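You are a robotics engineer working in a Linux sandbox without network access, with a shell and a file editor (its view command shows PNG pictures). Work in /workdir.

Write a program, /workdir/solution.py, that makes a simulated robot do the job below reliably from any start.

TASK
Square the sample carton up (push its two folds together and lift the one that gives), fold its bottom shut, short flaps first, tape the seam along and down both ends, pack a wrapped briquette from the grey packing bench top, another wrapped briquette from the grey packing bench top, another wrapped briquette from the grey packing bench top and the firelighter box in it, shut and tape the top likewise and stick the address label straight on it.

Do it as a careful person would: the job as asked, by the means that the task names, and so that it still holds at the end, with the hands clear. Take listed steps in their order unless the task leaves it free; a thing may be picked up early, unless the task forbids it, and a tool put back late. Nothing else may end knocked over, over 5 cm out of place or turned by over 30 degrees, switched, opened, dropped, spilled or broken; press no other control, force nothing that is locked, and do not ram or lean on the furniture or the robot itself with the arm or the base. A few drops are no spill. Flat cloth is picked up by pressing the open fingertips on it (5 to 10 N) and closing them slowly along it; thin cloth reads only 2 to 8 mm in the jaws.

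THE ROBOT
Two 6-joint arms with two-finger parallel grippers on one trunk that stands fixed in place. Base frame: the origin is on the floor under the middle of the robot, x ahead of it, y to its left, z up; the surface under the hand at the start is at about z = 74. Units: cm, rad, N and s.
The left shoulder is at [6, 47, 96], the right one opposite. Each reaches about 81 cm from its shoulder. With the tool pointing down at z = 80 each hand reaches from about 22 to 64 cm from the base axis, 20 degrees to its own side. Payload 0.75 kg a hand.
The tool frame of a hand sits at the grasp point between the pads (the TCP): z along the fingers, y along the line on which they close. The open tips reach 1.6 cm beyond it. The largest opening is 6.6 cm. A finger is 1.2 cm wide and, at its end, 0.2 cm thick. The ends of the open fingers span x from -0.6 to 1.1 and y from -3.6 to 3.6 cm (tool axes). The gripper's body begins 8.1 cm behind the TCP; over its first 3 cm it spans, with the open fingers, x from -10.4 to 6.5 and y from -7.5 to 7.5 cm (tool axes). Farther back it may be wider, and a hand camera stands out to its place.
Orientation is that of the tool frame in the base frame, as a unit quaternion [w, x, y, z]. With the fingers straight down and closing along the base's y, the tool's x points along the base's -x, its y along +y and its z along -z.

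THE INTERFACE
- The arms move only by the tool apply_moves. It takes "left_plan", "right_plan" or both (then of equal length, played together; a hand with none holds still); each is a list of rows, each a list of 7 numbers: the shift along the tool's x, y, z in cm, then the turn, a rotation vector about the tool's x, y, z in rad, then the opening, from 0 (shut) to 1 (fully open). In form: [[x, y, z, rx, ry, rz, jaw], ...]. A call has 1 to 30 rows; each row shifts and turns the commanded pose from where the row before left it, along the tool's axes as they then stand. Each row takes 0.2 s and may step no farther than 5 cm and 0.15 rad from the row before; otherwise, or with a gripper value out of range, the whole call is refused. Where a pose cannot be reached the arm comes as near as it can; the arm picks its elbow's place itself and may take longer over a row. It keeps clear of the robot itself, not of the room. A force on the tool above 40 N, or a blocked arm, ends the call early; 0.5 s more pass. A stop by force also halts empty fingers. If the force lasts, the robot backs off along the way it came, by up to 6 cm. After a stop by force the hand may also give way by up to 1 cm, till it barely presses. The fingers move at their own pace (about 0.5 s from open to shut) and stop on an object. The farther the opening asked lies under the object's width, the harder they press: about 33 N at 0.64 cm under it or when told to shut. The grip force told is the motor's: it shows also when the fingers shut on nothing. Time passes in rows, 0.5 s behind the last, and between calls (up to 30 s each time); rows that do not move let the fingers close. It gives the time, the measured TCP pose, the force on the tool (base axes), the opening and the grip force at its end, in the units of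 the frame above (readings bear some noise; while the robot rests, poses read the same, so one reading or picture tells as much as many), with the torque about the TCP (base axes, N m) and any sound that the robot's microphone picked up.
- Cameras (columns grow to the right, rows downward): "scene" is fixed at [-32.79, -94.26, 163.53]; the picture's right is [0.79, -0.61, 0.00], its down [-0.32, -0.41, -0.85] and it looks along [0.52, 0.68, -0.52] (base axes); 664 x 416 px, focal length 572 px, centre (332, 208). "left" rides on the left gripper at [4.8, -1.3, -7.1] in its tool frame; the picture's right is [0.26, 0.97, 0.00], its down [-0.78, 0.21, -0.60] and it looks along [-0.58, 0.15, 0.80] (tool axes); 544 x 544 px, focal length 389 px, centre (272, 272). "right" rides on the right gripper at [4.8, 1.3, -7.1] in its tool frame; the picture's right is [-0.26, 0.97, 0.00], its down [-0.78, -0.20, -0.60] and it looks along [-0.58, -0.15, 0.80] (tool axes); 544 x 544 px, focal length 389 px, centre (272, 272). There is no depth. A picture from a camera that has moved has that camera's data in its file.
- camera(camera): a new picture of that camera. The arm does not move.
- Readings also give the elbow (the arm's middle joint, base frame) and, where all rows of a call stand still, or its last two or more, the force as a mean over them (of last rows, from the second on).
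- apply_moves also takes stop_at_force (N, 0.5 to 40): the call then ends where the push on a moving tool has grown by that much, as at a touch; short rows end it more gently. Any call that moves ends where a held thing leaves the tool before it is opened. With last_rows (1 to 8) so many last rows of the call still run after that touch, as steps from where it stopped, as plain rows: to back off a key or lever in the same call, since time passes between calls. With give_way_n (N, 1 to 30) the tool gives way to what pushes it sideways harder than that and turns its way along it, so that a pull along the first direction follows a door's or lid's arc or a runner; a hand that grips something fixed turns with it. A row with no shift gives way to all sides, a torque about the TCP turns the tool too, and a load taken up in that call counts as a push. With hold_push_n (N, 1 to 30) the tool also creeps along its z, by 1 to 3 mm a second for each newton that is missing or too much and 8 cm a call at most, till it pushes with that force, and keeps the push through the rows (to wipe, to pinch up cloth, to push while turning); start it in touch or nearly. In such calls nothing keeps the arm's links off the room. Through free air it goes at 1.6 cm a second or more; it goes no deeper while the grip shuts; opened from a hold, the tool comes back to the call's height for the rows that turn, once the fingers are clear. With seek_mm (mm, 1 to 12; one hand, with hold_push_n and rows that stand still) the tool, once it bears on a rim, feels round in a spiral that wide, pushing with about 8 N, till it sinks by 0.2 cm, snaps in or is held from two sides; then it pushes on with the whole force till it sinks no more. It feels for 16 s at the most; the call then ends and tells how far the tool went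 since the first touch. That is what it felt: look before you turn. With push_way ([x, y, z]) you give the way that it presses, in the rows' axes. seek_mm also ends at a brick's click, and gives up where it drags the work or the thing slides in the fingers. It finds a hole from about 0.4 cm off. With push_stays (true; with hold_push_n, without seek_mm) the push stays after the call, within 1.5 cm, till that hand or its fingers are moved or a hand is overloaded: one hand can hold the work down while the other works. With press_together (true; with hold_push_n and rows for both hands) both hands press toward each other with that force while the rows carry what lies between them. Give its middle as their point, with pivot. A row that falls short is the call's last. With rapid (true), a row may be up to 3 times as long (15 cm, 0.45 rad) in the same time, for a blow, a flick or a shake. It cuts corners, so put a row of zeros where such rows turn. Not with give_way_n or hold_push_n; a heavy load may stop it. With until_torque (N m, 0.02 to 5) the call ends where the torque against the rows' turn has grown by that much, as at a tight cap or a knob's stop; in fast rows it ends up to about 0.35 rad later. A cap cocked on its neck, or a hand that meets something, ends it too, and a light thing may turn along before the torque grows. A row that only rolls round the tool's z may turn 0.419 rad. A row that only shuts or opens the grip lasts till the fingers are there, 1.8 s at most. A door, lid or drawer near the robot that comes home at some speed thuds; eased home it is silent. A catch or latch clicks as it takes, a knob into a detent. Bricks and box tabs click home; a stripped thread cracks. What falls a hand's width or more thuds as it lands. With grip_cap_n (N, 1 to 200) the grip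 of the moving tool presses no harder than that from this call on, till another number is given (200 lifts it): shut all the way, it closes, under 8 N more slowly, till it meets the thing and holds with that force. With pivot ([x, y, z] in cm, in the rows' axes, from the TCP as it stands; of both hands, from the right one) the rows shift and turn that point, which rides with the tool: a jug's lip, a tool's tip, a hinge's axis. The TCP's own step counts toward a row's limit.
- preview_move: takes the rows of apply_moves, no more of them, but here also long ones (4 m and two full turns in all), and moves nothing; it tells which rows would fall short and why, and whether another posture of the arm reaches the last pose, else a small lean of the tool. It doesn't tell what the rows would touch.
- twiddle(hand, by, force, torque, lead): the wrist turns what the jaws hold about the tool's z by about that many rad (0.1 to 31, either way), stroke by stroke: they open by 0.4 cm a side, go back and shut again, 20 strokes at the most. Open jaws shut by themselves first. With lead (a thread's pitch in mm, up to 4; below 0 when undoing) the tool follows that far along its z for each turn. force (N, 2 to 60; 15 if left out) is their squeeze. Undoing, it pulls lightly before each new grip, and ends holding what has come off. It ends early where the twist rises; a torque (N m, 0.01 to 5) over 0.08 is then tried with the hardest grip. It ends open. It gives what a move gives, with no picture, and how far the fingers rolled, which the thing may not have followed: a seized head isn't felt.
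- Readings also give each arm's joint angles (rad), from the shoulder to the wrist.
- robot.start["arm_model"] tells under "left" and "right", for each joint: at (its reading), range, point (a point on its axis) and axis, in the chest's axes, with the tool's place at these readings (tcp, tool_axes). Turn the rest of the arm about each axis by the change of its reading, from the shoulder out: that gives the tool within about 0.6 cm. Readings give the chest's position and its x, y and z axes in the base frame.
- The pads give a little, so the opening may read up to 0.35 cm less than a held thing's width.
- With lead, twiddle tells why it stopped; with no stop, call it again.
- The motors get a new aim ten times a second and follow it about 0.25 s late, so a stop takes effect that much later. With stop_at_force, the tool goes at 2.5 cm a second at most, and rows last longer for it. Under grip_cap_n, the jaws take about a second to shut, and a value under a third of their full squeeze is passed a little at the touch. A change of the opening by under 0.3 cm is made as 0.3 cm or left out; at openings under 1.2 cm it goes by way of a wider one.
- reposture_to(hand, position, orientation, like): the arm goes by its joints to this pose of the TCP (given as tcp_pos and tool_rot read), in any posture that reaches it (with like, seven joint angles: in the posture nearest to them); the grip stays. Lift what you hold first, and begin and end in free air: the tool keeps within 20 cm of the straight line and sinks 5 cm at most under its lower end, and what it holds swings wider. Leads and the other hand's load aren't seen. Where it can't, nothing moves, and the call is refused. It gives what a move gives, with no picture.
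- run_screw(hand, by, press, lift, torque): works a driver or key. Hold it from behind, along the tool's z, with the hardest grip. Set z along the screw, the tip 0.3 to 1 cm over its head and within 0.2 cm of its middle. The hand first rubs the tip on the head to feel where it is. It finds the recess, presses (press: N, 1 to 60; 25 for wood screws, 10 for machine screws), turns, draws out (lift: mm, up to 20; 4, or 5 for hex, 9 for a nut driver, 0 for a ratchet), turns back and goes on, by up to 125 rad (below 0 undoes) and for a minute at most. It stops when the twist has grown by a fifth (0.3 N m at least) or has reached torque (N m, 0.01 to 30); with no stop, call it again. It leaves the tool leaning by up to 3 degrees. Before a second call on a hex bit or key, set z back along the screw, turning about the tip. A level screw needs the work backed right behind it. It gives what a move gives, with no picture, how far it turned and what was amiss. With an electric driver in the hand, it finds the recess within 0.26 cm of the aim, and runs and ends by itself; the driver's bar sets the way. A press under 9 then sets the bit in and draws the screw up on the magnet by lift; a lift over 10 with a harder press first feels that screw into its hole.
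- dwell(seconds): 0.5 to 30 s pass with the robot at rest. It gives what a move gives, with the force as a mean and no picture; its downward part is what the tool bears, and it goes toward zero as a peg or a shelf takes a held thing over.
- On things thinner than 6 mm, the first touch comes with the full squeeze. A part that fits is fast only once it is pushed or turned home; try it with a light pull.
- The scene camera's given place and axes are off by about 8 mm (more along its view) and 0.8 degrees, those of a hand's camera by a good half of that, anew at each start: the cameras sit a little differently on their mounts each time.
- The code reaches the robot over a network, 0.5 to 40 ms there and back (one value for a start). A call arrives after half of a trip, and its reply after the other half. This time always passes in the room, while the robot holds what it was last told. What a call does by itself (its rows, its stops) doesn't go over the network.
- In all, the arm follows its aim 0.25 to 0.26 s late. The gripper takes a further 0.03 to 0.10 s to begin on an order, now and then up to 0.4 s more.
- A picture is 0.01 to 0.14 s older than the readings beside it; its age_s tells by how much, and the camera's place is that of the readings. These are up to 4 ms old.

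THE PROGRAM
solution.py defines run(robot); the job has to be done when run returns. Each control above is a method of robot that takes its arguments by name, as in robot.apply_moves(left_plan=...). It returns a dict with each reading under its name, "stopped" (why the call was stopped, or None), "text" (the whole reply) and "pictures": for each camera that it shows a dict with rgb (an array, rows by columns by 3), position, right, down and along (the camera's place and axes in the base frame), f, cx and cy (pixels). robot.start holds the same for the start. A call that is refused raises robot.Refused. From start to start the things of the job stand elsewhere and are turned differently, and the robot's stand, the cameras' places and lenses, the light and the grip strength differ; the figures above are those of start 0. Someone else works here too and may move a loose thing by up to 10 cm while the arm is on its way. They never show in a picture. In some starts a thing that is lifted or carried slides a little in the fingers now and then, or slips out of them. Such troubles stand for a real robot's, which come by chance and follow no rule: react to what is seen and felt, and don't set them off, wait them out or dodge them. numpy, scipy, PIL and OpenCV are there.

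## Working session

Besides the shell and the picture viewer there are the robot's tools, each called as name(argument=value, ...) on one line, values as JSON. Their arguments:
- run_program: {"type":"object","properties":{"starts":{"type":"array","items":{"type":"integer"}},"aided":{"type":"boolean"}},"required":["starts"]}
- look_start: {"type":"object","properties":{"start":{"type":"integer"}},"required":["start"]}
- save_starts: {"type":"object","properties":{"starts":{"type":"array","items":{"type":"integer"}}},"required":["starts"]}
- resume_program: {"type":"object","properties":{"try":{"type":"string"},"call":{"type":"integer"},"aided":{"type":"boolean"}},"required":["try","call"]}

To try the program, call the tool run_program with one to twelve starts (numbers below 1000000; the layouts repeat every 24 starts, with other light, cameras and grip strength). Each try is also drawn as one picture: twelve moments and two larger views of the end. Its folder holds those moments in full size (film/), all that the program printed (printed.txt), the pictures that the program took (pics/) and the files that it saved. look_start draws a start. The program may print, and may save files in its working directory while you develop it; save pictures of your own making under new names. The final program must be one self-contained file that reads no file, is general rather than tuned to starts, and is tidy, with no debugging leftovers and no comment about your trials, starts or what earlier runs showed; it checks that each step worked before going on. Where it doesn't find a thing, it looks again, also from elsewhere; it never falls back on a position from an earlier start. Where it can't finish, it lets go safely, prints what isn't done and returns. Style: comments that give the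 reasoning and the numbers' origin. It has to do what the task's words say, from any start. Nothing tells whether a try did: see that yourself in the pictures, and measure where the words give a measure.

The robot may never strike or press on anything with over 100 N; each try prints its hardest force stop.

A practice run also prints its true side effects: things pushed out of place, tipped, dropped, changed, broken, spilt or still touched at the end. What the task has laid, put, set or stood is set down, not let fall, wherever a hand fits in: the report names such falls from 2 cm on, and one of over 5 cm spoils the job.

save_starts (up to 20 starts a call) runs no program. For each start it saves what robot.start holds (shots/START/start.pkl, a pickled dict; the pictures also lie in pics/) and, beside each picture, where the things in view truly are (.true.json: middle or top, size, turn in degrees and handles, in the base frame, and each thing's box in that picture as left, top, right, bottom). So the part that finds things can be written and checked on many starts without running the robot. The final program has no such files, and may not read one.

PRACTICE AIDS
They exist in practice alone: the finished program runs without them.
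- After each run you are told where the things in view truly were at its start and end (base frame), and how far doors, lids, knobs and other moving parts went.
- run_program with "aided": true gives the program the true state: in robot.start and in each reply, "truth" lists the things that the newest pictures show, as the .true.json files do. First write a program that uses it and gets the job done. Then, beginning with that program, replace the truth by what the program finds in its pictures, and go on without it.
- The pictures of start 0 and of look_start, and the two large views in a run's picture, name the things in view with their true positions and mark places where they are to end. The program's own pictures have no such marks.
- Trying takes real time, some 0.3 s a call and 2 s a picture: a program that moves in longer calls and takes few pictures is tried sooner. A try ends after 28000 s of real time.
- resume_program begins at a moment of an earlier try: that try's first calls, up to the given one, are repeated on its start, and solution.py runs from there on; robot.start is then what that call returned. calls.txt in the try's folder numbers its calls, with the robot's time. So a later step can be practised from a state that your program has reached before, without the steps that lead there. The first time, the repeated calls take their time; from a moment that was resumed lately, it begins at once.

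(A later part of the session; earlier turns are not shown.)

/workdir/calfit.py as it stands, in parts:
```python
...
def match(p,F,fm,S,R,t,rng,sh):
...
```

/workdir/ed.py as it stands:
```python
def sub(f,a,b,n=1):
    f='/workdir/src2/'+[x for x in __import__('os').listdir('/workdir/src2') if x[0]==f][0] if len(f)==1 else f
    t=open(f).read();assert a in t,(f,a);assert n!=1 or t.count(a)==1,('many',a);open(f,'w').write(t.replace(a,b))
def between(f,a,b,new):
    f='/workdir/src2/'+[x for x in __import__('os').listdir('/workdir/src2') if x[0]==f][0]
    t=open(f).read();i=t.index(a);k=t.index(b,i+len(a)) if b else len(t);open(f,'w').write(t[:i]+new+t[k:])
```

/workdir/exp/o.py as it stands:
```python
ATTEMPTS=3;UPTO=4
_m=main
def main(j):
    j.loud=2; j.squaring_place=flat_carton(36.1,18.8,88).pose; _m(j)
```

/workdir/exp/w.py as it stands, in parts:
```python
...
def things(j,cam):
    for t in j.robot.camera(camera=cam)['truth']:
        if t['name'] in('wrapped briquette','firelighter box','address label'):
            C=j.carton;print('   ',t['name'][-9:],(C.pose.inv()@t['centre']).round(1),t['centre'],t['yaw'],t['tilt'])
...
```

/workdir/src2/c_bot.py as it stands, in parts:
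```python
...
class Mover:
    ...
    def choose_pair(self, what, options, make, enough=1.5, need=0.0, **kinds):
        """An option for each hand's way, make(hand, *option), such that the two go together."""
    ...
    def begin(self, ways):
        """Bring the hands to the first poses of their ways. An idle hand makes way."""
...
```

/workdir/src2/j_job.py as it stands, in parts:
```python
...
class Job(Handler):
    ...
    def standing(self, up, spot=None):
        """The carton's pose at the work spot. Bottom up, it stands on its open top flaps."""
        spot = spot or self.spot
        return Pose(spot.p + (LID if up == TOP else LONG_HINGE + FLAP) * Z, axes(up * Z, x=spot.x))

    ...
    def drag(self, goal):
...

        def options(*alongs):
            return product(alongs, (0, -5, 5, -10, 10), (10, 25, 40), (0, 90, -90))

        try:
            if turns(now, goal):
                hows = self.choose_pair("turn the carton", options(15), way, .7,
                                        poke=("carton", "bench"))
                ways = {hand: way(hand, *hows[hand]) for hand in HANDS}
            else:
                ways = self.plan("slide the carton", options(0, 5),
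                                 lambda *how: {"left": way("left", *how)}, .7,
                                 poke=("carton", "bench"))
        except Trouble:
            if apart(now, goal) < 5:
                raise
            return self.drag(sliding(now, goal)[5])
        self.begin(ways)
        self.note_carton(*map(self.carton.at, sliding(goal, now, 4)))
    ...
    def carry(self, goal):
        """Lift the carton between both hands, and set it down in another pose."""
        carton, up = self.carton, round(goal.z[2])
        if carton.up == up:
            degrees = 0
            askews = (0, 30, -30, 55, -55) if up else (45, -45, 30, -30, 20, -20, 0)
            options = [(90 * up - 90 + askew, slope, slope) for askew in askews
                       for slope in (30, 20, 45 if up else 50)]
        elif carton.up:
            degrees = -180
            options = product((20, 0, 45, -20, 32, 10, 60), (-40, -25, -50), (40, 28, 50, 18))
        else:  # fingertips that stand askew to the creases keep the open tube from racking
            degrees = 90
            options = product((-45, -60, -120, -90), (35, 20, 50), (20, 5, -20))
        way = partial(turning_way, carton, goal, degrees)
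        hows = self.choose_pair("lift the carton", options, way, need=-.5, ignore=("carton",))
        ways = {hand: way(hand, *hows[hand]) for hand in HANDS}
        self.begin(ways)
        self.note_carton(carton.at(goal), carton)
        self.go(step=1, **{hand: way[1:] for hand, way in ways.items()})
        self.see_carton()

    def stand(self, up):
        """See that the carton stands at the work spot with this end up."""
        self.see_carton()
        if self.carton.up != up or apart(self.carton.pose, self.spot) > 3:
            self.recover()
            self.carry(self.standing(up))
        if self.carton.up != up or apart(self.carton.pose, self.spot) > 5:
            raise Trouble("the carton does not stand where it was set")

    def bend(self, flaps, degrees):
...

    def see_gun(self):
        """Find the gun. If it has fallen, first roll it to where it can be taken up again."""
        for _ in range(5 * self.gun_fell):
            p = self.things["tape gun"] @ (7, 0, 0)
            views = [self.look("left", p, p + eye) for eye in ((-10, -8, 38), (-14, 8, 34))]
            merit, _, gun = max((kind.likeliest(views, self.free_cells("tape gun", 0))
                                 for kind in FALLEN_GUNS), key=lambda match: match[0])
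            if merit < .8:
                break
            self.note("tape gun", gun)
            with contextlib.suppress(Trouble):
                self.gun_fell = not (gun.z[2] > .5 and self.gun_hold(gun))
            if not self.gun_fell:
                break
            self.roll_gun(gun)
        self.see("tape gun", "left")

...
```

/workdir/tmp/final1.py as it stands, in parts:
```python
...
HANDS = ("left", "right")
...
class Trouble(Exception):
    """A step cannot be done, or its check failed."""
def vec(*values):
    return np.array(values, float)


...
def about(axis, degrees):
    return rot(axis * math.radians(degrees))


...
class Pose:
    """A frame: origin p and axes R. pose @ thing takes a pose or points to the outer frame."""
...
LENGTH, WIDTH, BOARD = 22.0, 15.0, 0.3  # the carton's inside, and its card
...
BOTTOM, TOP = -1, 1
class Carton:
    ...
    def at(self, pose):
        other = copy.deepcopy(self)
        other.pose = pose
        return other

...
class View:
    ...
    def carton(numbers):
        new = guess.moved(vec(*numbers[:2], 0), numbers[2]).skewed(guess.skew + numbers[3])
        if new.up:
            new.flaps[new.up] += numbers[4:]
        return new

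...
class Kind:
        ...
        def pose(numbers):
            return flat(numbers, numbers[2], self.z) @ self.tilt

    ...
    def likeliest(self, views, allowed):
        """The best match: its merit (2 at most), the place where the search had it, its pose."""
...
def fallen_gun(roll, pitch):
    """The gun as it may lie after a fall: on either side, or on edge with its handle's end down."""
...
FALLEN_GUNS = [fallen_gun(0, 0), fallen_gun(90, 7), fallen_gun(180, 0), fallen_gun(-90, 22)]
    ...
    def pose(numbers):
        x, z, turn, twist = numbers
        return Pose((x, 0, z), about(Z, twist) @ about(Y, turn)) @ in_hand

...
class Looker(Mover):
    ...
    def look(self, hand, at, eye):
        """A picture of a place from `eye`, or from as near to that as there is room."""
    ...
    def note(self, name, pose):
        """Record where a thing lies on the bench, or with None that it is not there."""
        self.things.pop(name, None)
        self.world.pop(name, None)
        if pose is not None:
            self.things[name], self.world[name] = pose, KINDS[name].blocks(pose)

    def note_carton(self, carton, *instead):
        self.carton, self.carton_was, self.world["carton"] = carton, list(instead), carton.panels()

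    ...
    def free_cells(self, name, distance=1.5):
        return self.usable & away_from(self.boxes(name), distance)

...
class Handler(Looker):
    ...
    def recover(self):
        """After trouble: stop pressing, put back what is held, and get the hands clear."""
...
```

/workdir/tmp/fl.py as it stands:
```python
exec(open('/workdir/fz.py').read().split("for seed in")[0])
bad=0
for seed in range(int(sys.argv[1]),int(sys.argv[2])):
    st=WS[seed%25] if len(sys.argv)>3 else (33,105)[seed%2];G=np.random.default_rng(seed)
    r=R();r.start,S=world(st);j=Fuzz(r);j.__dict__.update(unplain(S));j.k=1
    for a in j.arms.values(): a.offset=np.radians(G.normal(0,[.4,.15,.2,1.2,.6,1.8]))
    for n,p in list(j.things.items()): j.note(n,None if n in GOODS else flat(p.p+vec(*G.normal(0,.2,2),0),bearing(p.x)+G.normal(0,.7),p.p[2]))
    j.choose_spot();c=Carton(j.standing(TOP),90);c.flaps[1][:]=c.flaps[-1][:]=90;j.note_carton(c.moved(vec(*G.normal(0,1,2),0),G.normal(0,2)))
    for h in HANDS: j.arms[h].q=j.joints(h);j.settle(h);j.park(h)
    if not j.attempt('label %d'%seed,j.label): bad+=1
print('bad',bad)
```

```bash
cd /workdir; cat > tmp/e6.py <<'E'
from ed import *
between('j','''            options = product((-45, -60, -120, -90)''','''        ways = {hand: way(hand, *hows[hand]) for hand in HANDS}
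        self.begin(ways)
        self.note_carton(carton.at(goal)''','''            askews = vec(45, 30, -30, 0, -45, -60) - 90 * round(carton.pose.y[2])
            options = product(askews, (35, 20, 50), (20, 5, -20))
        options = list(options)
        for higher in (0, 4):  # higher up, the grippers clear the robot's plate
            way = partial(turning_way, carton, goal, degrees, higher)
            with contextlib.suppress(Trouble):
                hows = self.choose_pair("lift it", options, way, need=-.5, ignore=("carton",))
                break
        else:
            raise Trouble("there is no room to lift the carton")
''')
sub('j','''        self.note_carton(carton.at(goal), carton)
''','''        toppled = [carton.at(Pose(self.spot.p + (WIDTH / 2 + BOARD) * Z, goal.R @ about(X, roll)))
                   for roll in (90, -90) if degrees and up == TOP]
        self.note_carton(carton.at(goal), carton, *toppled)
''')
sub('j','''            self.recover()
            self.carry(self.standing(up))
''','''            self.recover()
            if up == TOP and self.carton.pose.y[2] > .5:  # it fell halfway through its turn
                self.stand(BOTTOM)
            self.carry(self.standing(up))
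''')
between('j','''    def see_gun(self):''','''            self.note("tape gun", gun)
            with''','''    def fallen_gun(self):
        """The gun's pose after a fall, or None. On its tape roll it may have run a long way."""
        last, views = self.things.get("tape gun", self.gun_home) @ (7, 0, 0), []
        round_carton = self.spot @ vec((14, -16, 0), (26, 4, 0), (-4, -20, 0))
        for p in (last, self.gun_home.p, *round_carton):
            views += [self.look("left", p, p + eye) for eye in ((-10, -8, 38), (-14, 8, 34))]
            merit, _, gun = max((kind.likeliest(views, self.free_cells("tape gun", 0))
                                 for kind in FALLEN_GUNS), key=lambda match: match[0])
            if merit > .8:
                return gun
        return None

    def see_gun(self):
        """Find the gun. If it has fallen, first roll it to where it can be taken up again."""
        for _ in range(6 * self.gun_fell):
            gun = self.fallen_gun()
            if not gun:
                break
''')
sub('j','self.fallen_gun()','self.seek_gun()');sub('j','def fallen_gun(self)','def seek_gun(self)')
E
PYTHONPATH=. python3 tmp/e6.py; (./py fz.py 24,36,16,49 > tmp/f1 &  ./py tmp/fl.py 0 60 | grep -v LABEL; wait); grep -E "###|trouble|FAIL" tmp/f1|cut -c1-200; echo ATTEMPTS=4 > exp/o.py; ./m; nohup ./py fz.py 50 150 > tmp/f1 2>&1 &
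```

```text
bad 0
#### seed 24 layout 9
#### seed 36 layout 11
#### seed 16 layout 17
  trouble fold the top's long flaps : there is no room to fold a long flap
  trouble fold the top's long flaps : there is no room to fold a long flap
#### seed 49 layout 9
  trouble tape the top : there is no room to hold the carton
```

```bash
cd /workdir; nohup ./py fz.py 150 250 > tmp/f2 2>&1 &
```

```text
(no output)
```

run_program(starts=[192,198,201,204,205,206,207,208,209,210,211,213], aided=true)

```text
start 192: the program ran to its end; ended at 1703 s after 786 calls; force stops 0; side effects: none; picture: runs/105_start192/film.png
truly, at the start (base frame, cm): sample carton middle [37.6, 44.9, 74.2], turned -61.0 degrees; wrapped briquette middle [32.6, -2.4, 75.9], turned -4.0 degrees; sample carton inside top [33.7, 42.7, 81.8], turned -61.0 degrees; wrapped briquette middle [33.3, 13.9, 75.9], turned -12.0 degrees; wrapped briquette middle [37.5, 5.4, 75.9], turned -2.0 degrees; firelighter box middle [48.8, -8.9, 75.5], turned 163.0 degrees; address label middle [54.8, 13.0, 81.5], turned -128.0 degrees; sample carton left bottom flap middle [28.5, 43.8, 74.8], turned to 0.0 degrees (shut 90.0, open 0.0); sample carton front bottom flap middle [29.8, 40.6, 74.2], turned to 0.0 degrees (shut 90.0, open 0.0); sample carton left wall middle [35.9, 48.0, 74.8], turned to 2.0 degrees (shut 90.0, open 0.0); sample carton back bottom flap middle [37.1, 27.5, 75.1], turned to 0.0 degrees (shut 90.0, open 0.0); sample carton back wall middle [44.9, 31.8, 75.1], turned to 178.0 degrees (shut 90.0, open 0.0); sample carton right bottom flap middle [39.2, 24.6, 74.4], turned to -0.0 degrees (shut 90.0, open 0.0); sample carton left top flap middle [43.3, 52.1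, 74.8], turned to 0.0 degrees (shut 90.0, open 0.0); sample carton front top flap middle [45.4, 49.2, 74.2], turned to 0.0 degrees (shut 90.0, open 0.0); sample carton back top flap middle [52.7, 36.1, 75.1], turned to 0.0 degrees (shut 90.0, open 0.0)
truly, at the end (base frame, cm): sample carton middle [42.5, 21.1, 79.3], turned -115.0 degrees; address label middle [54.8, 13.0, 81.5], turned -128.0 degrees; sample carton back top flap middle [31.3, 26.2, 86.6], turned to 52.4 degrees (shut 90.0, open 0.0); sample carton left top flap middle [38.8, 30.9, 84.1], turned to 87.7 degrees (shut 90.0, open 0.0); sample carton front top flap middle [39.8, 22.4, 86.6], turned to 52.6 degrees (shut 90.0, open 0.0); sample carton left wall middle [40.3, 34.4, 79.2], turned to 89.2 degrees (shut 90.0, open 0.0); sample carton back wall middle [28.6, 27.5, 79.2], turned to 90.8 degrees (shut 90.0, open 0.0); sample carton right top flap middle [32.3, 17.6, 84.1], turned to 87.7 degrees (shut 90.0, open 0.0); grate middle [49.0, -33.2, 74.8], turned 0.0 degrees; ash pan middle [49.8, -48.0, 75.8], turned -90.0 degrees; narrow clay tile middle [61.9, -35.5, 79.0], turned -90.0 degrees
truly, parts that move: sample carton left bottom flap turns from 90 (shut) to 0 (open) degrees: 0 at the start, 0 to 172 on the way, 89.7 at the end; sample carton front bottom flap turns from 90 (shut) to 0 (open) degrees: 0 at the start, -1.5 to 90.5 on the way, 89.9 at the end; sample carton left wall turns from 90 (shut) to 0 (open) degrees: 2 at the start, 2 to 135 on the way, 89.2 at the end; sample carton back bottom flap turns from 90 (shut) to 0 (open) degrees: 0 at the start, -1.5 to 90.5 on the way, 89.9 at the end; sample carton back wall turns from 90 (shut) to 0 (open) degrees: 178 at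 the start, 45 to 178 on the way, 90.8 at the end; sample carton right bottom flap turns from 90 (shut) to 0 (open) degrees: -0 at the start, -0 to 172 on the way, 89.7 at the end; sample carton left top flap turns from 90 (shut) to 0 (open) degrees: 0 at the start, 0 to 137.6 on the way, 87.7 at the end; sample carton front top flap turns from 90 (shut) to 0 (open) degrees: 0 at the start, -77.5 to 90 on the way, 52.6 at the end

start 198: the program ran to its end; ended at 2393 s after 1234 calls; force stops 1, the hardest at 44 N; side effects: none; picture: runs/105_start198/film.png
truly, at the start (base frame, cm): wrapped briquette middle [26.7, -7.5, 75.9], turned -23.0 degrees; sample carton inside top [24.1, 17.2, 81.8], turned -53.0 degrees; wrapped briquette middle [34.6, -29.3, 75.9], turned 175.0 degrees; wrapped briquette middle [26.5, -17.8, 75.9], turned 23.0 degrees; firelighter box middle [37.8, -38.4, 75.5], turned 110.0 degrees; address label middle [46.8, -18.2, 81.5], turned -103.0 degrees; sample carton back wall middle [36.6, 7.8, 75.1], turned to 178.0 degrees (shut 90.0, open 0.0); sample carton back bottom flap middle [29.5, 2.6, 75.1], turned to 0.0 degrees (shut 90.0, open 0.0); sample carton right wall middle [38.7, 5.0, 74.4], turned to 2.0 degrees (shut 90.0, open 0.0); sample carton back top flap middle [43.8, 13.1, 75.1], turned to 0.0 degrees (shut 90.0, open 0.0); sample carton right bottom flap middle [31.9, 0.0, 74.4], turned to -0.0 degrees (shut 90.0, open 0.0); sample carton left wall middle [25.6, 22.7, 74.8], turned to 2.0 degrees (shut 90.0, open 0.0); sample carton front bottom flap middle [20.5, 14.6, 74.2], turned to 0.0 degrees (shut 90.0, open 0.0); sample carton front top flap middle [34.8, 25.2, 74.2], turned to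 0.0 degrees (shut 90.0, open 0.0); sample carton left bottom flap middle [18.8, 17.6, 74.8], turned to 0.0 degrees (shut 90.0, open 0.0); sample carton left top flap middle [32.4, 27.8, 74.8], turned to 0.0 degrees (shut 90.0, open 0.0)
truly, at the end (base frame, cm): sample carton middle [42.1, 15.5, 79.2], turned -110.0 degrees; address label middle [31.8, 18.8, 84.5], turned -20.0 degrees; sample carton left top flap middle [37.5, 24.9, 83.9], turned to 89.9 degrees (shut 90.0, open 0.0); sample carton back top flap middle [31.2, 19.3, 84.3], turned to 90.1 degrees (shut 90.0, open 0.0); sample carton left wall middle [38.8, 28.5, 79.2], turned to 89.2 degrees (shut 90.0, open 0.0); sample carton front top flap middle [38.6, 16.8, 84.3], turned to 90.2 degrees (shut 90.0, open 0.0); sample carton back wall middle [27.7, 20.6, 79.2], turned to 90.8 degrees (shut 90.0, open 0.0); sample carton right top flap middle [32.3, 11.2, 83.9], turned to 89.9 degrees (shut 90.0, open 0.0); label feeder middle [49.4, -18.8, 77.7], turned -103.0 degrees; grate middle [39.0, -63.2, 74.8], turned 0.0 degrees; narrow clay tile middle [51.9, -65.5, 79.0], turned -90.0 degrees
truly, parts that move: sample carton back wall turns from 90 (shut) to 0 (open) degrees: 178 at the start, 45 to 178 on the way, 90.8 at the end; sample carton back bottom flap turns from 90 (shut) to 0 (open) degrees: 0 at the start, -1.5 to 90.6 on the way, 90 at the end; sample carton right wall turns from 90 (shut) to 0 (open) degrees: 2 at the start, 2 to 135 on the way, 89.2 at the end; sample carton back top flap turns from 90 (shut) to 0 (open) degrees: 0 at the start, -1.7 to 90.3 on the way, 90.1 at the end; sample carton right bottom flap turns from 90 (shut) to 0 (open) degrees: -0 at the start,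 -0 to 172 on the way, 89.7 at the end; sample carton left wall turns from 90 (shut) to 0 (open) degrees: 2 at the start, 2 to 135 on the way, 89.2 at the end; sample carton front bottom flap turns from 90 (shut) to 0 (open) degrees: 0 at the start, -1.5 to 90.6 on the way, 90 at the end; sample carton front top flap turns from 90 (shut) to 0 (open) degrees: 0 at the start, -77.8 to 90.3 on the way, 90.2 at the end

start 201: the program ran to its end; ended at 1757 s after 746 calls; force stops 0; side effects: none; picture: runs/105_start201/film.png
truly, at the start (base frame, cm): wrapped briquette middle [28.2, -12.6, 75.9], turned 0.0 degrees; sample carton inside top [22.6, 30.9, 81.8], turned -71.0 degrees; wrapped briquette middle [28.1, -23.2, 75.9], turned 48.0 degrees; wrapped briquette middle [34.5, 1.2, 75.9], turned -118.0 degrees; firelighter box middle [53.9, -10.3, 75.5], turned 106.0 degrees; address label middle [45.7, 3.8, 81.5], turned -70.0 degrees; sample carton back wall middle [31.7, 18.2, 75.1], turned to 178.0 degrees (shut 90.0, open 0.0); sample carton back top flap middle [40.1, 21.1, 75.1], turned to 0.0 degrees (shut 90.0, open 0.0); sample carton front top flap middle [35.2, 35.3, 74.2], turned to 0.0 degrees (shut 90.0, open 0.0); sample carton left wall middle [25.6, 35.6, 74.8], turned to 2.0 degrees (shut 90.0, open 0.0); sample carton left top flap middle [33.6, 38.4, 74.8], turned to 0.0 degrees (shut 90.0, open 0.0); sample carton right bottom flap middle [24.8, 12.1, 74.4], turned to -0.0 degrees (shut 90.0, open 0.0); label feeder middle [48.2, 4.6, 77.7], turned -70.0 degrees; sample carton right wall middle [32.9, 14.8, 74.4], turned to 2.0 degrees (shut 90.0, open 0.0); sample carton back bottom flap middle [23.3, 15.3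, 75.1], turned to 0.0 degrees (shut 90.0, open 0.0)
truly, at the end (base frame, cm): sample carton middle [41.0, 23.3, 79.2], turned -112.0 degrees; address label middle [30.4, 27.3, 84.5], turned -21.0 degrees; sample carton back top flap middle [30.4, 27.7, 84.3], turned to 90.1 degrees (shut 90.0, open 0.0); sample carton front top flap middle [37.5, 24.7, 84.3], turned to 90.2 degrees (shut 90.0, open 0.0); sample carton back wall middle [26.8, 29.1, 79.2], turned to 89.4 degrees (shut 90.0, open 0.0); sample carton right top flap middle [31.3, 19.4, 83.9], turned to 89.9 degrees (shut 90.0, open 0.0); grate middle [39.0, -43.2, 74.8], turned 0.0 degrees; narrow clay tile middle [51.9, -45.5, 79.0], turned -90.0 degrees; narrow clay tile middle [55.3, -45.5, 79.0], turned -90.0 degrees; sample carton right wall middle [29.8, 15.8, 79.2], turned to 90.6 degrees (shut 90.0, open 0.0); ash pan middle [39.8, -58.0, 75.8], turned -90.0 degrees; wide clay tile middle [58.7, -45.5, 79.0], turned -90.0 degrees; red tape gun middle [36.6, 64.4, 76.9], turned -9.0 degrees; slotted block middle [57.0, -45.5, 75.3], turned -90.0 degrees; wide clay tile middle [62.1, -45.5, 79.0], turned -90.0 degrees
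truly, parts that move: sample carton back wall turns from 90 (shut) to 0 (open) degrees: 178 at the start, 45 to 178 on the way, 89.4 at the end; sample carton back top flap turns from 90 (shut) to 0 (open) degrees: 0 at the start, -1.5 to 90.3 on the way, 90.1 at the end; sample carton front top flap turns from 90 (shut) to 0 (open) degrees: 0 at the start, -77 to 90.3 on the way, 90.2 at the end; sample carton left wall turns from 90 (shut) to 0 (open) degrees: 2 at the start, 2 to 135 on the way, 90.6 at the end; sample carton left top flap turns from 90 (shut) to 0 (open) degrees: 0 at the start, 0 to 133.7 on the way, 89.9 at the end; sample carton right bottom flap turns from 90 (shut) to 0 (open) degrees: -0 at the start, -0 to 172 on the way, 89.7 at the end; sample carton right wall turns from 90 (shut) to 0 (open) degrees: 2 at the start, 2 to 135 on the way, 90.6 at the end; sample carton back bottom flap turns from 90 (shut) to 0 (open) degrees: 0 at the start, -1.5 to 90.8 on the way, 90 at the end

start 204: the program ran to its end; ended at 1770 s after 771 calls; force stops 0; side effects: none; picture: runs/105_start204/film.png
truly, at the start (base frame, cm): wrapped briquette middle [28.6, -13.0, 75.9], turned -9.0 degrees; sample carton inside top [38.0, 28.6, 81.8], turned -127.0 degrees; wrapped briquette middle [25.6, -3.2, 75.9], turned 18.0 degrees; wrapped briquette middle [29.3, -25.1, 75.9], turned -16.0 degrees; firelighter box middle [49.8, -21.2, 75.5], turned -63.0 degrees; address label middle [42.5, -7.9, 81.5], turned -74.0 degrees; sample carton back wall middle [32.6, 13.9, 75.1], turned to 178.0 degrees (shut 90.0, open 0.0); sample carton back top flap middle [39.7, 8.6, 75.1], turned to 0.0 degrees (shut 90.0, open 0.0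); sample carton left wall middle [43.7, 28.7, 74.8], turned to 2.0 degrees (shut 90.0, open 0.0); sample carton back bottom flap middle [25.5, 19.2, 75.1], turned to 0.0 degrees (shut 90.0, open 0.0); sample carton right wall middle [30.5, 11.1, 74.4], turned to 2.0 degrees (shut 90.0, open 0.0); sample carton front top flap middle [48.7, 20.6, 74.2], turned to 0.0 degrees (shut 90.0, open 0.0); sample carton front bottom flap middle [34.5, 31.2, 74.2], turned to 0.0 degrees (shut 90.0, open 0.0); sample carton left top flap middle [50.5, 23.6, 74.8], turned to 0.0 degrees (shut 90.0, open 0.0); sample carton left bottom flap middle [36.9, 33.8, 74.8], turned to 0.0 degrees (shut 90.0, open 0.0); sample carton right top flap middle [37.3, 6.0, 74.4], turned to -0.0 degrees (shut 90.0, open 0.0)
truly, at the end (base frame, cm): sample carton middle [43.0, 16.9, 79.2], turned -116.0 degrees; address label middle [33.5, 21.5, 84.5], turned -25.0 degrees; sample carton back top flap middle [32.6, 21.9, 84.3], turned to 90.2 degrees (shut 90.0, open 0.0); sample carton front top flap middle [39.6, 18.6, 84.3], turned to 90.2 degrees (shut 90.0, open 0.0); sample carton back wall middle [29.1, 23.5, 79.2], turned to 90.6 degrees (shut 90.0, open 0.0); red tape gun middle [40.0, 51.7, 76.9], turned 21.0 degrees; sample carton right top flap middle [32.8, 13.6, 83.9], turned to 89.9 degrees (shut 90.0, open 0.0); grate middle [39.0, -53.2, 74.8], turned 0.0 degrees; narrow clay tile middle [51.9, -55.5, 79.0], turned -90.0 degrees; narrow clay tile middle [55.3, -55.5, 79.0], turned -90.0 degrees; sample carton right wall middle [31.2, 10.2, 79.2], turned to 89.4 degrees (shut 90.0, open 0.0); wide clay tile middle [58.7, -55.5, 79.0], turned -90.0 degrees
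truly, parts that move: sample carton back wall turns from 90 (shut) to 0 (open) degrees: 178 at the start, 45 to 178 on the way, 90.6 at the end; sample carton back top flap turns from 90 (shut) to 0 (open) degrees: 0 at the start, -2.1 to 90.3 on the way, 90.2 at the end; sample carton left wall turns from 90 (shut) to 0 (open) degrees: 2 at the start, 2 to 135 on the way, 89.4 at the end; sample carton back bottom flap turns from 90 (shut) to 0 (open) degrees: 0 at the start, -1.5 to 90.5 on the way, 90 at the end; sample carton right wall turns from 90 (shut) to 0 (open) degrees: 2 at the start, 2 to 135 on the way, 89.4 at the end; sample carton front top flap turns from 90 (shut) to 0 (open) degrees: 0 at the start, -77.5 to 90.3 on the way, 90.2 at the end; sample carton front bottom flap turns from 90 (shut) to 0 (open) degrees: 0 at the start, -1.5 to 90.5 on the way, 89.9 at the end; sample carton left top flap turns from 90 (shut) to 0 (open) degrees: 0 at the start, 0 to 136.3 on the way, 89.9 at the end

start 205: the program ran to its end; ended at 1716 s after 736 calls; force stops 1, the hardest at 51 N; side effects: none; picture: runs/105_start205/film.png
truly, at the start (base frame, cm): wrapped briquette middle [27.0, -21.3, 75.9], turned 4.0 degrees; sample carton inside top [30.0, 26.5, 81.8], turned -90.0 degrees; wrapped briquette middle [27.0, -6.5, 75.9], turned 0.0 degrees; wrapped briquette middle [27.0, -13.9, 75.9], turned 2.0 degrees; firelighter box middle [40.5, -23.5, 75.5], turned -35.0 degrees; address label middle [44.5, -9.5, 81.5], turned -90.0 degrees; sample carton back wall middle [34.5, 11.5, 75.1], turned to 178.0 degrees (shut 90.0, open 0.0); sample carton back bottom flap middle [25.6, 11.5, 75.1], turned to 0.0 degrees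 (shut 90.0, open 0.0); sample carton right wall middle [34.5, 8.0, 74.4], turned to 2.0 degrees (shut 90.0, open 0.0); sample carton right bottom flap middle [26.0, 8.0, 74.4], turned to -0.0 degrees (shut 90.0, open 0.0); sample carton front bottom flap middle [25.6, 26.5, 74.2], turned to 0.0 degrees (shut 90.0, open 0.0); sample carton back top flap middle [43.4, 11.5, 75.1], turned to 0.0 degrees (shut 90.0, open 0.0); sample carton left wall middle [34.5, 30.0, 74.8], turned to 2.0 degrees (shut 90.0, open 0.0); sample carton left bottom flap middle [26.0, 30.0, 74.8], turned to 0.0 degrees (shut 90.0, open 0.0); label feeder middle [47.1, -9.5, 77.7], turned -90.0 degrees; sample carton right top flap middle [43.0, 8.0, 74.4], turned to -0.0 degrees (shut 90.0, open 0.0)
truly, at the end (base frame, cm): address label middle [33.6, 21.3, 84.5], turned -25.0 degrees; sample carton back top flap middle [32.9, 21.9, 84.3], turned to 90.1 degrees (shut 90.0, open 0.0); sample carton front top flap middle [40.0, 18.9, 84.3], turned to 90.2 degrees (shut 90.0, open 0.0); sample carton back wall middle [29.4, 23.5, 79.2], turned to 91.1 degrees (shut 90.0, open 0.0); red tape gun middle [36.1, 52.3, 76.9], turned 14.0 degrees; sample carton right top flap middle [33.3, 13.8, 83.9], turned to 89.9 degrees (shut 90.0, open 0.0); grate middle [39.0, -53.2, 74.8], turned 0.0 degrees; narrow clay tile middle [51.9, -55.5, 79.0], turned -90.0 degrees; narrow clay tile middle [55.3, -55.5, 79.0], turned -90.0 degrees; sample carton right wall middle [31.7, 10.3, 79.2], turned to 88.9 degrees (shut 90.0, open 0.0); wide clay tile middle [58.7, -55.5, 79.0], turned -90.0 degrees
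truly, parts that move: sample carton back wall turns from 90 (shut) to 0 (open) degrees: 178 at the start, 45 to 178 on the way, 91.1 at the end; sample carton back bottom flap turns from 90 (shut) to 0 (open) degrees: 0 at the start, -1.5 to 90.8 on the way, 90 at the end; sample carton right wall turns from 90 (shut) to 0 (open) degrees: 2 at the start, 2 to 135 on the way, 88.9 at the end; sample carton right bottom flap turns from 90 (shut) to 0 (open) degrees: -0 at the start, -0 to 172 on the way, 89.7 at the end; sample carton front bottom flap turns from 90 (shut) to 0 (open) degrees: 0 at the start, -1.5 to 90.6 on the way, 90 at the end; sample carton back top flap turns from 90 (shut) to 0 (open) degrees: 0 at the start, -1.3 to 90.3 on the way, 90.1 at the end; sample carton left wall turns from 90 (shut) to 0 (open) degrees: 2 at the start, 2 to 135 on the way, 88.9 at the end; sample carton left bottom flap turns from 90 (shut) to 0 (open) degrees: 0 at the start, 0 to 172 on the way, 89.7 at the end

start 206: the program ran to its end; ended at 1836 s after 816 calls; force stops 0; side effects: none; picture: runs/105_start206/film.png
truly, at the start (base frame, cm): wrapped briquette middle [27.0, -6.5, 75.9], turned 0.0 degrees; sample carton inside top [30.0, 26.5, 81.8], turned -90.0 degrees; wrapped briquette middle [27.0, -13.9, 75.9], turned 2.0 degrees; wrapped briquette middle [27.0, -21.3, 75.9], turned 4.0 degrees; firelighter box middle [48.0, -29.2, 75.5], turned -64.0 degrees; address label middle [44.5, -9.5, 81.5], turned -90.0 degrees; sample carton back wall middle [34.5, 11.5, 75.1], turned to 178.0 degrees (shut 90.0, open 0.0); sample carton back bottom flap middle [25.6, 11.5, 75.1], turned to 0.0 degrees (shut 90.0, open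 0.0); sample carton right wall middle [34.5, 8.0, 74.4], turned to 2.0 degrees (shut 90.0, open 0.0); sample carton back top flap middle [43.4, 11.5, 75.1], turned to 0.0 degrees (shut 90.0, open 0.0); label feeder middle [47.1, -9.5, 77.7], turned -90.0 degrees; sample carton right top flap middle [43.0, 8.0, 74.4], turned to -0.0 degrees (shut 90.0, open 0.0); sample carton front bottom flap middle [25.6, 26.5, 74.2], turned to 0.0 degrees (shut 90.0, open 0.0); sample carton left wall middle [34.5, 30.0, 74.8], turned to 2.0 degrees (shut 90.0, open 0.0); sample carton left bottom flap middle [26.0, 30.0, 74.8], turned to 0.0 degrees (shut 90.0, open 0.0); sample carton front top flap middle [43.4, 26.5, 74.2], turned to 0.0 degrees (shut 90.0, open 0.0)
truly, at the end (base frame, cm): sample carton middle [43.5, 16.8, 79.2], turned -116.0 degrees; address label middle [33.5, 21.2, 84.5], turned -26.0 degrees; sample carton left top flap middle [39.7, 26.8, 83.9], turned to 89.9 degrees (shut 90.0, open 0.0); sample carton back top flap middle [33.1, 21.8, 84.3], turned to 90.0 degrees (shut 90.0, open 0.0); sample carton front top flap middle [40.0, 18.5, 84.3], turned to 90.2 degrees (shut 90.0, open 0.0); sample carton back wall middle [29.6, 23.5, 79.2], turned to 90.0 degrees (shut 90.0, open 0.0); red tape gun middle [37.1, 52.2, 76.9], turned 15.0 degrees; sample carton right top flap middle [33.3, 13.5, 83.9], turned to 89.9 degrees (shut 90.0, open 0.0); grate middle [39.0, -53.2, 74.8], turned 0.0 degrees; narrow clay tile middle [51.9, -55.5, 79.0], turned -90.0 degrees; narrow clay tile middle [55.3, -55.5, 79.0], turned -90.0 degrees; wide clay tile middle [58.7, -55.5, 79.0], turned -90.0 degrees; sample carton right wall middle [31.7, 10.1, 79.2],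 turned to 90.0 degrees (shut 90.0, open 0.0)
truly, parts that move: sample carton back wall turns from 90 (shut) to 0 (open) degrees: 178 at the start, 45 to 178 on the way, 90 at the end; sample carton back bottom flap turns from 90 (shut) to 0 (open) degrees: 0 at the start, -1.5 to 90.6 on the way, 90 at the end; sample carton right wall turns from 90 (shut) to 0 (open) degrees: 2 at the start, 2 to 135 on the way, 90 at the end; sample carton back top flap turns from 90 (shut) to 0 (open) degrees: 0 at the start, -2 to 90.3 on the way, 90 at the end; sample carton right top flap turns from 90 (shut) to 0 (open) degrees: -0 at the start, -0 to 141.2 on the way, 89.9 at the end; sample carton front bottom flap turns from 90 (shut) to 0 (open) degrees: 0 at the start, -1.5 to 90.6 on the way, 90 at the end; sample carton left wall turns from 90 (shut) to 0 (open) degrees: 2 at the start, 2 to 135 on the way, 90 at the end; sample carton left bottom flap turns from 90 (shut) to 0 (open) degrees: 0 at the start, 0 to 172 on the way, 89.7 at the end

start 207: the program ran to its end; ended at 1683 s after 715 calls; force stops 0; side effects: none; picture: runs/105_start207/film.png
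truly, at the start (base frame, cm): wrapped briquette middle [36.4, -0.7, 75.9], turned 89.0 degrees; sample carton inside top [30.0, 36.5, 81.8], turned -90.0 degrees; wrapped briquette middle [27.0, -3.9, 75.9], turned 2.0 degrees; wrapped briquette middle [33.4, -11.8, 75.9], turned 172.0 degrees; firelighter box middle [47.0, -18.7, 75.5], turned 122.0 degrees; address label middle [44.5, 0.5, 81.5], turned -90.0 degrees; sample carton back wall middle [34.5, 21.5, 75.1], turned to 178.0 degrees (shut 90.0, open 0.0); sample carton back top flap middle [43.4, 21.5, 75.1], turned to 0.0 degrees (shut 90.0, open 0.0); sample carton front top flap middle [43.4, 36.5, 74.2], turned to 0.0 degrees (shut 90.0, open 0.0); sample carton left wall middle [34.5, 40.0, 74.8], turned to 2.0 degrees (shut 90.0, open 0.0); sample carton left top flap middle [43.0, 40.0, 74.8], turned to 0.0 degrees (shut 90.0, open 0.0); sample carton right wall middle [34.5, 18.0, 74.4], turned to 2.0 degrees (shut 90.0, open 0.0); sample carton back bottom flap middle [25.6, 21.5, 75.1], turned to 0.0 degrees (shut 90.0, open 0.0); sample carton front bottom flap middle [25.6, 36.5, 74.2], turned to 0.0 degrees (shut 90.0, open 0.0); sample carton left bottom flap middle [26.0, 40.0, 74.8], turned to 0.0 degrees (shut 90.0, open 0.0); sample carton right bottom flap middle [26.0, 18.0, 74.4], turned to -0.0 degrees (shut 90.0, open 0.0)
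truly, at the end (base frame, cm): sample carton middle [40.1, 22.3, 79.2], turned -110.0 degrees; address label middle [29.8, 25.8, 84.5], turned -20.0 degrees; sample carton back top flap middle [29.2, 26.0, 84.3], turned to 90.1 degrees (shut 90.0, open 0.0); sample carton front top flap middle [36.5, 23.6, 84.3], turned to 90.2 degrees (shut 90.0, open 0.0); sample carton left wall middle [36.7, 35.3, 79.2], turned to 88.8 degrees (shut 90.0, open 0.0); sample carton back wall middle [25.6, 27.4, 79.2], turned to 91.2 degrees (shut 90.0, open 0.0); sample carton right top flap middle [30.2, 17.9, 83.9], turned to 89.9 degrees (shut 90.0, open 0.0); grate middle [39.0, -43.2, 74.8], turned 0.0 degrees; narrow clay tile middle [51.9, -45.5, 79.0], turned -90.0 degrees; narrow clay tile middle [55.3, -45.5, 79.0], turned -90.0 degrees; ash pan middle [39.7, -58.0, 75.8], turned -90.0 degrees; sample carton right wall middle [28.9, 14.3, 79.2], turned to 88.8 degrees (shut 90.0, open 0.0); red tape gun middle [36.1, 61.8, 76.9], turned 10.0 degrees; wide clay tile middle [58.7, -45.5, 79.0], turned -90.0 degrees; slotted block middle [57.0, -45.5, 75.3], turned -90.0 degrees; wide clay tile middle [62.1, -45.5, 79.0], turned -90.0 degrees
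truly, parts that move: sample carton back wall turns from 90 (shut) to 0 (open) degrees: 178 at the start, 45 to 178 on the way, 91.2 at the end; sample carton back top flap turns from 90 (shut) to 0 (open) degrees: 0 at the start, -2.4 to 90.3 on the way, 90.1 at the end; sample carton front top flap turns from 90 (shut) to 0 (open) degrees: 0 at the start, -77 to 90.3 on the way, 90.2 at the end; sample carton left wall turns from 90 (shut) to 0 (open) degrees: 2 at the start, 2 to 135 on the way, 88.8 at the end; sample carton left top flap turns from 90 (shut) to 0 (open) degrees: 0 at the start, 0 to 138.9 on the way, 89.9 at the end; sample carton right wall turns from 90 (shut) to 0 (open) degrees: 2 at the start, 2 to 135 on the way, 88.8 at the end; sample carton back bottom flap turns from 90 (shut) to 0 (open) degrees: 0 at the start, -0.8 to 90.6 on the way, 90 at the end; sample carton front bottom flap turns from 90 (shut) to 0 (open) degrees: 0 at the start, -1.4 to 90.5 on the way, 90 at the end

start 208: the program ran to its end; ended at 1722 s after 733 calls; force stops 0; side effects: none; picture: runs/105_start208/film.png
truly, at the start (base frame, cm): wrapped briquette middle [28.4, -19.0, 75.9], turned 4.0 degrees; sample carton inside top [34.0, 32.7, 81.8], turned -93.0 degrees; wrapped briquette middle [30.9, -7.6, 75.9], turned 29.0 degrees; wrapped briquette middle [27.3, 0.9, 75.9], turned 0.0 degrees; firelighter box middle [50.9, -24.2, 75.5], turned -6.0 degrees; address label middle [48.4, -1.9, 81.5], turned -75.0 degrees; label feeder middle [50.9, -1.2, 77.7], turned -75.0 degrees; sample carton back bottom flap middle [28.7, 18.0, 75.1], turned to 0.0 degrees (shut 90.0, open 0.0); sample carton back wall middle [37.6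, 17.5, 75.1], turned to 178.0 degrees (shut 90.0, open 0.0); sample carton front bottom flap middle [29.6, 33.0, 74.2], turned to 0.0 degrees (shut 90.0, open 0.0); sample carton right wall middle [37.4, 14.0, 74.4], turned to 2.0 degrees (shut 90.0, open 0.0); sample carton left bottom flap middle [30.2, 36.5, 74.8], turned to 0.0 degrees (shut 90.0, open 0.0); sample carton left wall middle [38.7, 36.0, 74.8], turned to 2.0 degrees (shut 90.0, open 0.0); sample carton back top flap middle [46.4, 17.0, 75.1], turned to 0.0 degrees (shut 90.0, open 0.0); sample carton front top flap middle [47.3, 31.9, 74.2], turned to 0.0 degrees (shut 90.0, open 0.0); sample carton right top flap middle [45.9, 13.5, 74.4], turned to -0.0 degrees (shut 90.0, open 0.0)
truly, at the end (base frame, cm): address label middle [31.3, 23.3, 84.5], turned -23.0 degrees; sample carton left top flap middle [36.5, 29.5, 83.9], turned to 89.9 degrees (shut 90.0, open 0.0); sample carton back top flap middle [30.3, 23.8, 84.3], turned to 90.1 degrees (shut 90.0, open 0.0); sample carton left wall middle [37.7, 33.1, 79.2], turned to 89.3 degrees (shut 90.0, open 0.0); sample carton front top flap middle [37.7, 21.3, 84.3], turned to 90.2 degrees (shut 90.0, open 0.0); sample carton back wall middle [26.7, 25.0, 79.2], turned to 90.7 degrees (shut 90.0, open 0.0); sample carton right top flap middle [31.5, 15.6, 83.9], turned to 89.9 degrees (shut 90.0, open 0.0); grate middle [39.0, -48.2, 74.8], turned 0.0 degrees; narrow clay tile middle [51.9, -50.5, 79.0], turned -90.0 degrees; narrow clay tile middle [55.3, -50.5, 79.0], turned -90.0 degrees; sample carton right wall middle [30.2, 12.0, 79.2], turned to 89.3 degrees (shut 90.0, open 0.0); red tape gun middle [42.3, 60.5, 76.9], turned 8.0 degrees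; wide clay tile middle [58.7, -50.5, 79.0], turned -90.0 degrees; ash pan middle [39.7, -63.0, 75.8], turned -90.0 degrees; slotted block middle [57.0, -50.5, 75.3], turned -90.0 degrees; wide clay tile middle [62.1, -50.5, 79.0], turned -90.0 degrees
truly, parts that move: sample carton back bottom flap turns from 90 (shut) to 0 (open) degrees: 0 at the start, -1 to 90.6 on the way, 90 at the end; sample carton back wall turns from 90 (shut) to 0 (open) degrees: 178 at the start, 45 to 178 on the way, 90.7 at the end; sample carton front bottom flap turns from 90 (shut) to 0 (open) degrees: 0 at the start, -0.5 to 90.6 on the way, 90 at the end; sample carton right wall turns from 90 (shut) to 0 (open) degrees: 2 at the start, 2 to 135 on the way, 89.3 at the end; sample carton left bottom flap turns from 90 (shut) to 0 (open) degrees: 0 at the start, 0 to 172 on the way, 89.7 at the end; sample carton left wall turns from 90 (shut) to 0 (open) degrees: 2 at the start, 2 to 135 on the way, 89.3 at the end; sample carton back top flap turns from 90 (shut) to 0 (open) degrees: 0 at the start, -2.2 to 90.3 on the way, 90.1 at the end; sample carton front top flap turns from 90 (shut) to 0 (open) degrees: 0 at the start, -76.4 to 90.3 on the way, 90.2 at the end

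start 209: the program ran to its end; ended at 614 s after 288 calls; force stops 0; side effects: none; picture: runs/105_start209/film.png
truly, at the start (base frame, cm): wrapped briquette middle [29.1, -17.4, 75.9], turned -23.0 degrees; sample carton inside top [32.4, 27.6, 81.8], turned -81.0 degrees; wrapped briquette middle [31.8, -3.8, 75.9], turned 6.0 degrees; wrapped briquette middle [43.1, -18.9, 75.9], turned 153.0 degrees; firelighter box middle [44.4, -31.7, 75.5], turned -60.0 degrees; address label middle [45.1, -5.7, 81.5], turned -94.0 degrees; sample carton back wall middle [39.1, 13.5, 75.1], turned to 178.0 degrees (shut 90.0, open 0.0); sample carton back bottom flap middle [30.3, 12.1, 75.1], turned to 0.0 degrees (shut 90.0, open 0.0); sample carton right wall middle [39.6, 10.0, 74.4], turned to 2.0 degrees (shut 90.0, open 0.0); sample carton back top flap middle [47.9, 14.8, 75.1], turned to 0.0 degrees (shut 90.0, open 0.0); sample carton left wall middle [36.3, 31.8, 74.8], turned to 2.0 degrees (shut 90.0, open 0.0); sample carton front bottom flap middle [28.0, 26.9, 74.2], turned to 0.0 degrees (shut 90.0, open 0.0); sample carton right bottom flap middle [31.2, 8.7, 74.4], turned to -0.0 degrees (shut 90.0, open 0.0); sample carton left bottom flap middle [27.9, 30.5, 74.8], turned to 0.0 degrees (shut 90.0, open 0.0); sample carton right top flap middle [48.0, 11.3, 74.4], turned to -0.0 degrees (shut 90.0, open 0.0); sample carton front top flap middle [45.6, 29.6, 74.2], turned to 0.0 degrees (shut 90.0, open 0.0)
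truly, at the end (base frame, cm): sample carton middle [27.3, 17.9, 86.6], turned -113.0 degrees; wrapped briquette middle [29.1, -17.4, 75.9], turned -23.0 degrees; sample carton inside top [34.3, 14.9, 91.1], turned -113.0 degrees; wrapped briquette middle [31.8, -3.8, 75.9], turned 6.0 degrees; wrapped briquette middle [43.1, -18.9, 75.9], turned 153.0 degrees; firelighter box middle [44.4, -31.7, 75.5], turned -60.0 degrees; address label middle [45.1, -5.7, 81.5], turned -94.0 degrees; sample carton left bottom flap middle [38.6, 24.8, 95.1], turned to 1.5 degrees (shut 90.0, open 0.0); sample carton front bottom flap middle [27.3, 17.9, 95.5], turned to 0.0 degrees (shut 90.0, open 0.0); sample carton left wall middle [38.6, 24.9, 86.6], turned to 88.1 degrees (shut 90.0, open 0.0); sample carton back bottom flap middle [41.3, 11.4, 95.5], turned to -1.5 degrees (shut 90.0, open 0.0); sample carton left top flap middle [38.6, 24.9, 78.2], turned to 0.0 degrees (shut 90.0, open 0.0); red tape gun middle [39.2, 50.7, 76.9], turned 11.0 degrees; sample carton right bottom flap middle [31.0, 7.0, 93.8], turned to 49.5 degrees (shut 90.0, open 0.0); sample carton back wall middle [41.2, 11.4, 86.6], turned to 91.9 degrees (shut 90.0, open 0.0); grate middle [39.0, -53.2, 74.8], turned 0.0 degrees
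truly, parts that move: sample carton back wall turns from 90 (shut) to 0 (open) degrees: 178 at the start, 45 to 178 on the way, 91.9 at the end; sample carton back bottom flap turns from 90 (shut) to 0 (open) degrees: 0 at the start, -1.5 to 0 on the way, -1.5 at the end; sample carton right wall turns from 90 (shut) to 0 (open) degrees: 2 at the start, 2 to 135 on the way, 88.1 at the end; sample carton back top flap turns from 90 (shut) to 0 (open) degrees: 0 at the start, 0 to 1.4 on the way, 1.2 at the end; sample carton left wall turns from 90 (shut) to 0 (open) degrees: 2 at the start, 2 to 135 on the way, 88.1 at the end; sample carton front bottom flap turns from 90 (shut) to 0 (open) degrees: 0 at the start, 0 to 0.1 on the way, 0 at the end; sample carton right bottom flap turns from 90 (shut) to 0 (open) degrees: -0 at the start, -0 to 62.1 on the way, 49.5 at the end; sample carton left bottom flap turns from 90 (shut) to 0 (open) degrees: 0 at the start, 0 to 1.5 on the way, 1.5 at the end

start 210: the program ran to its end; ended at 1748 s after 775 calls; force stops 0; side effects: none; picture: runs/105_start210/film.png
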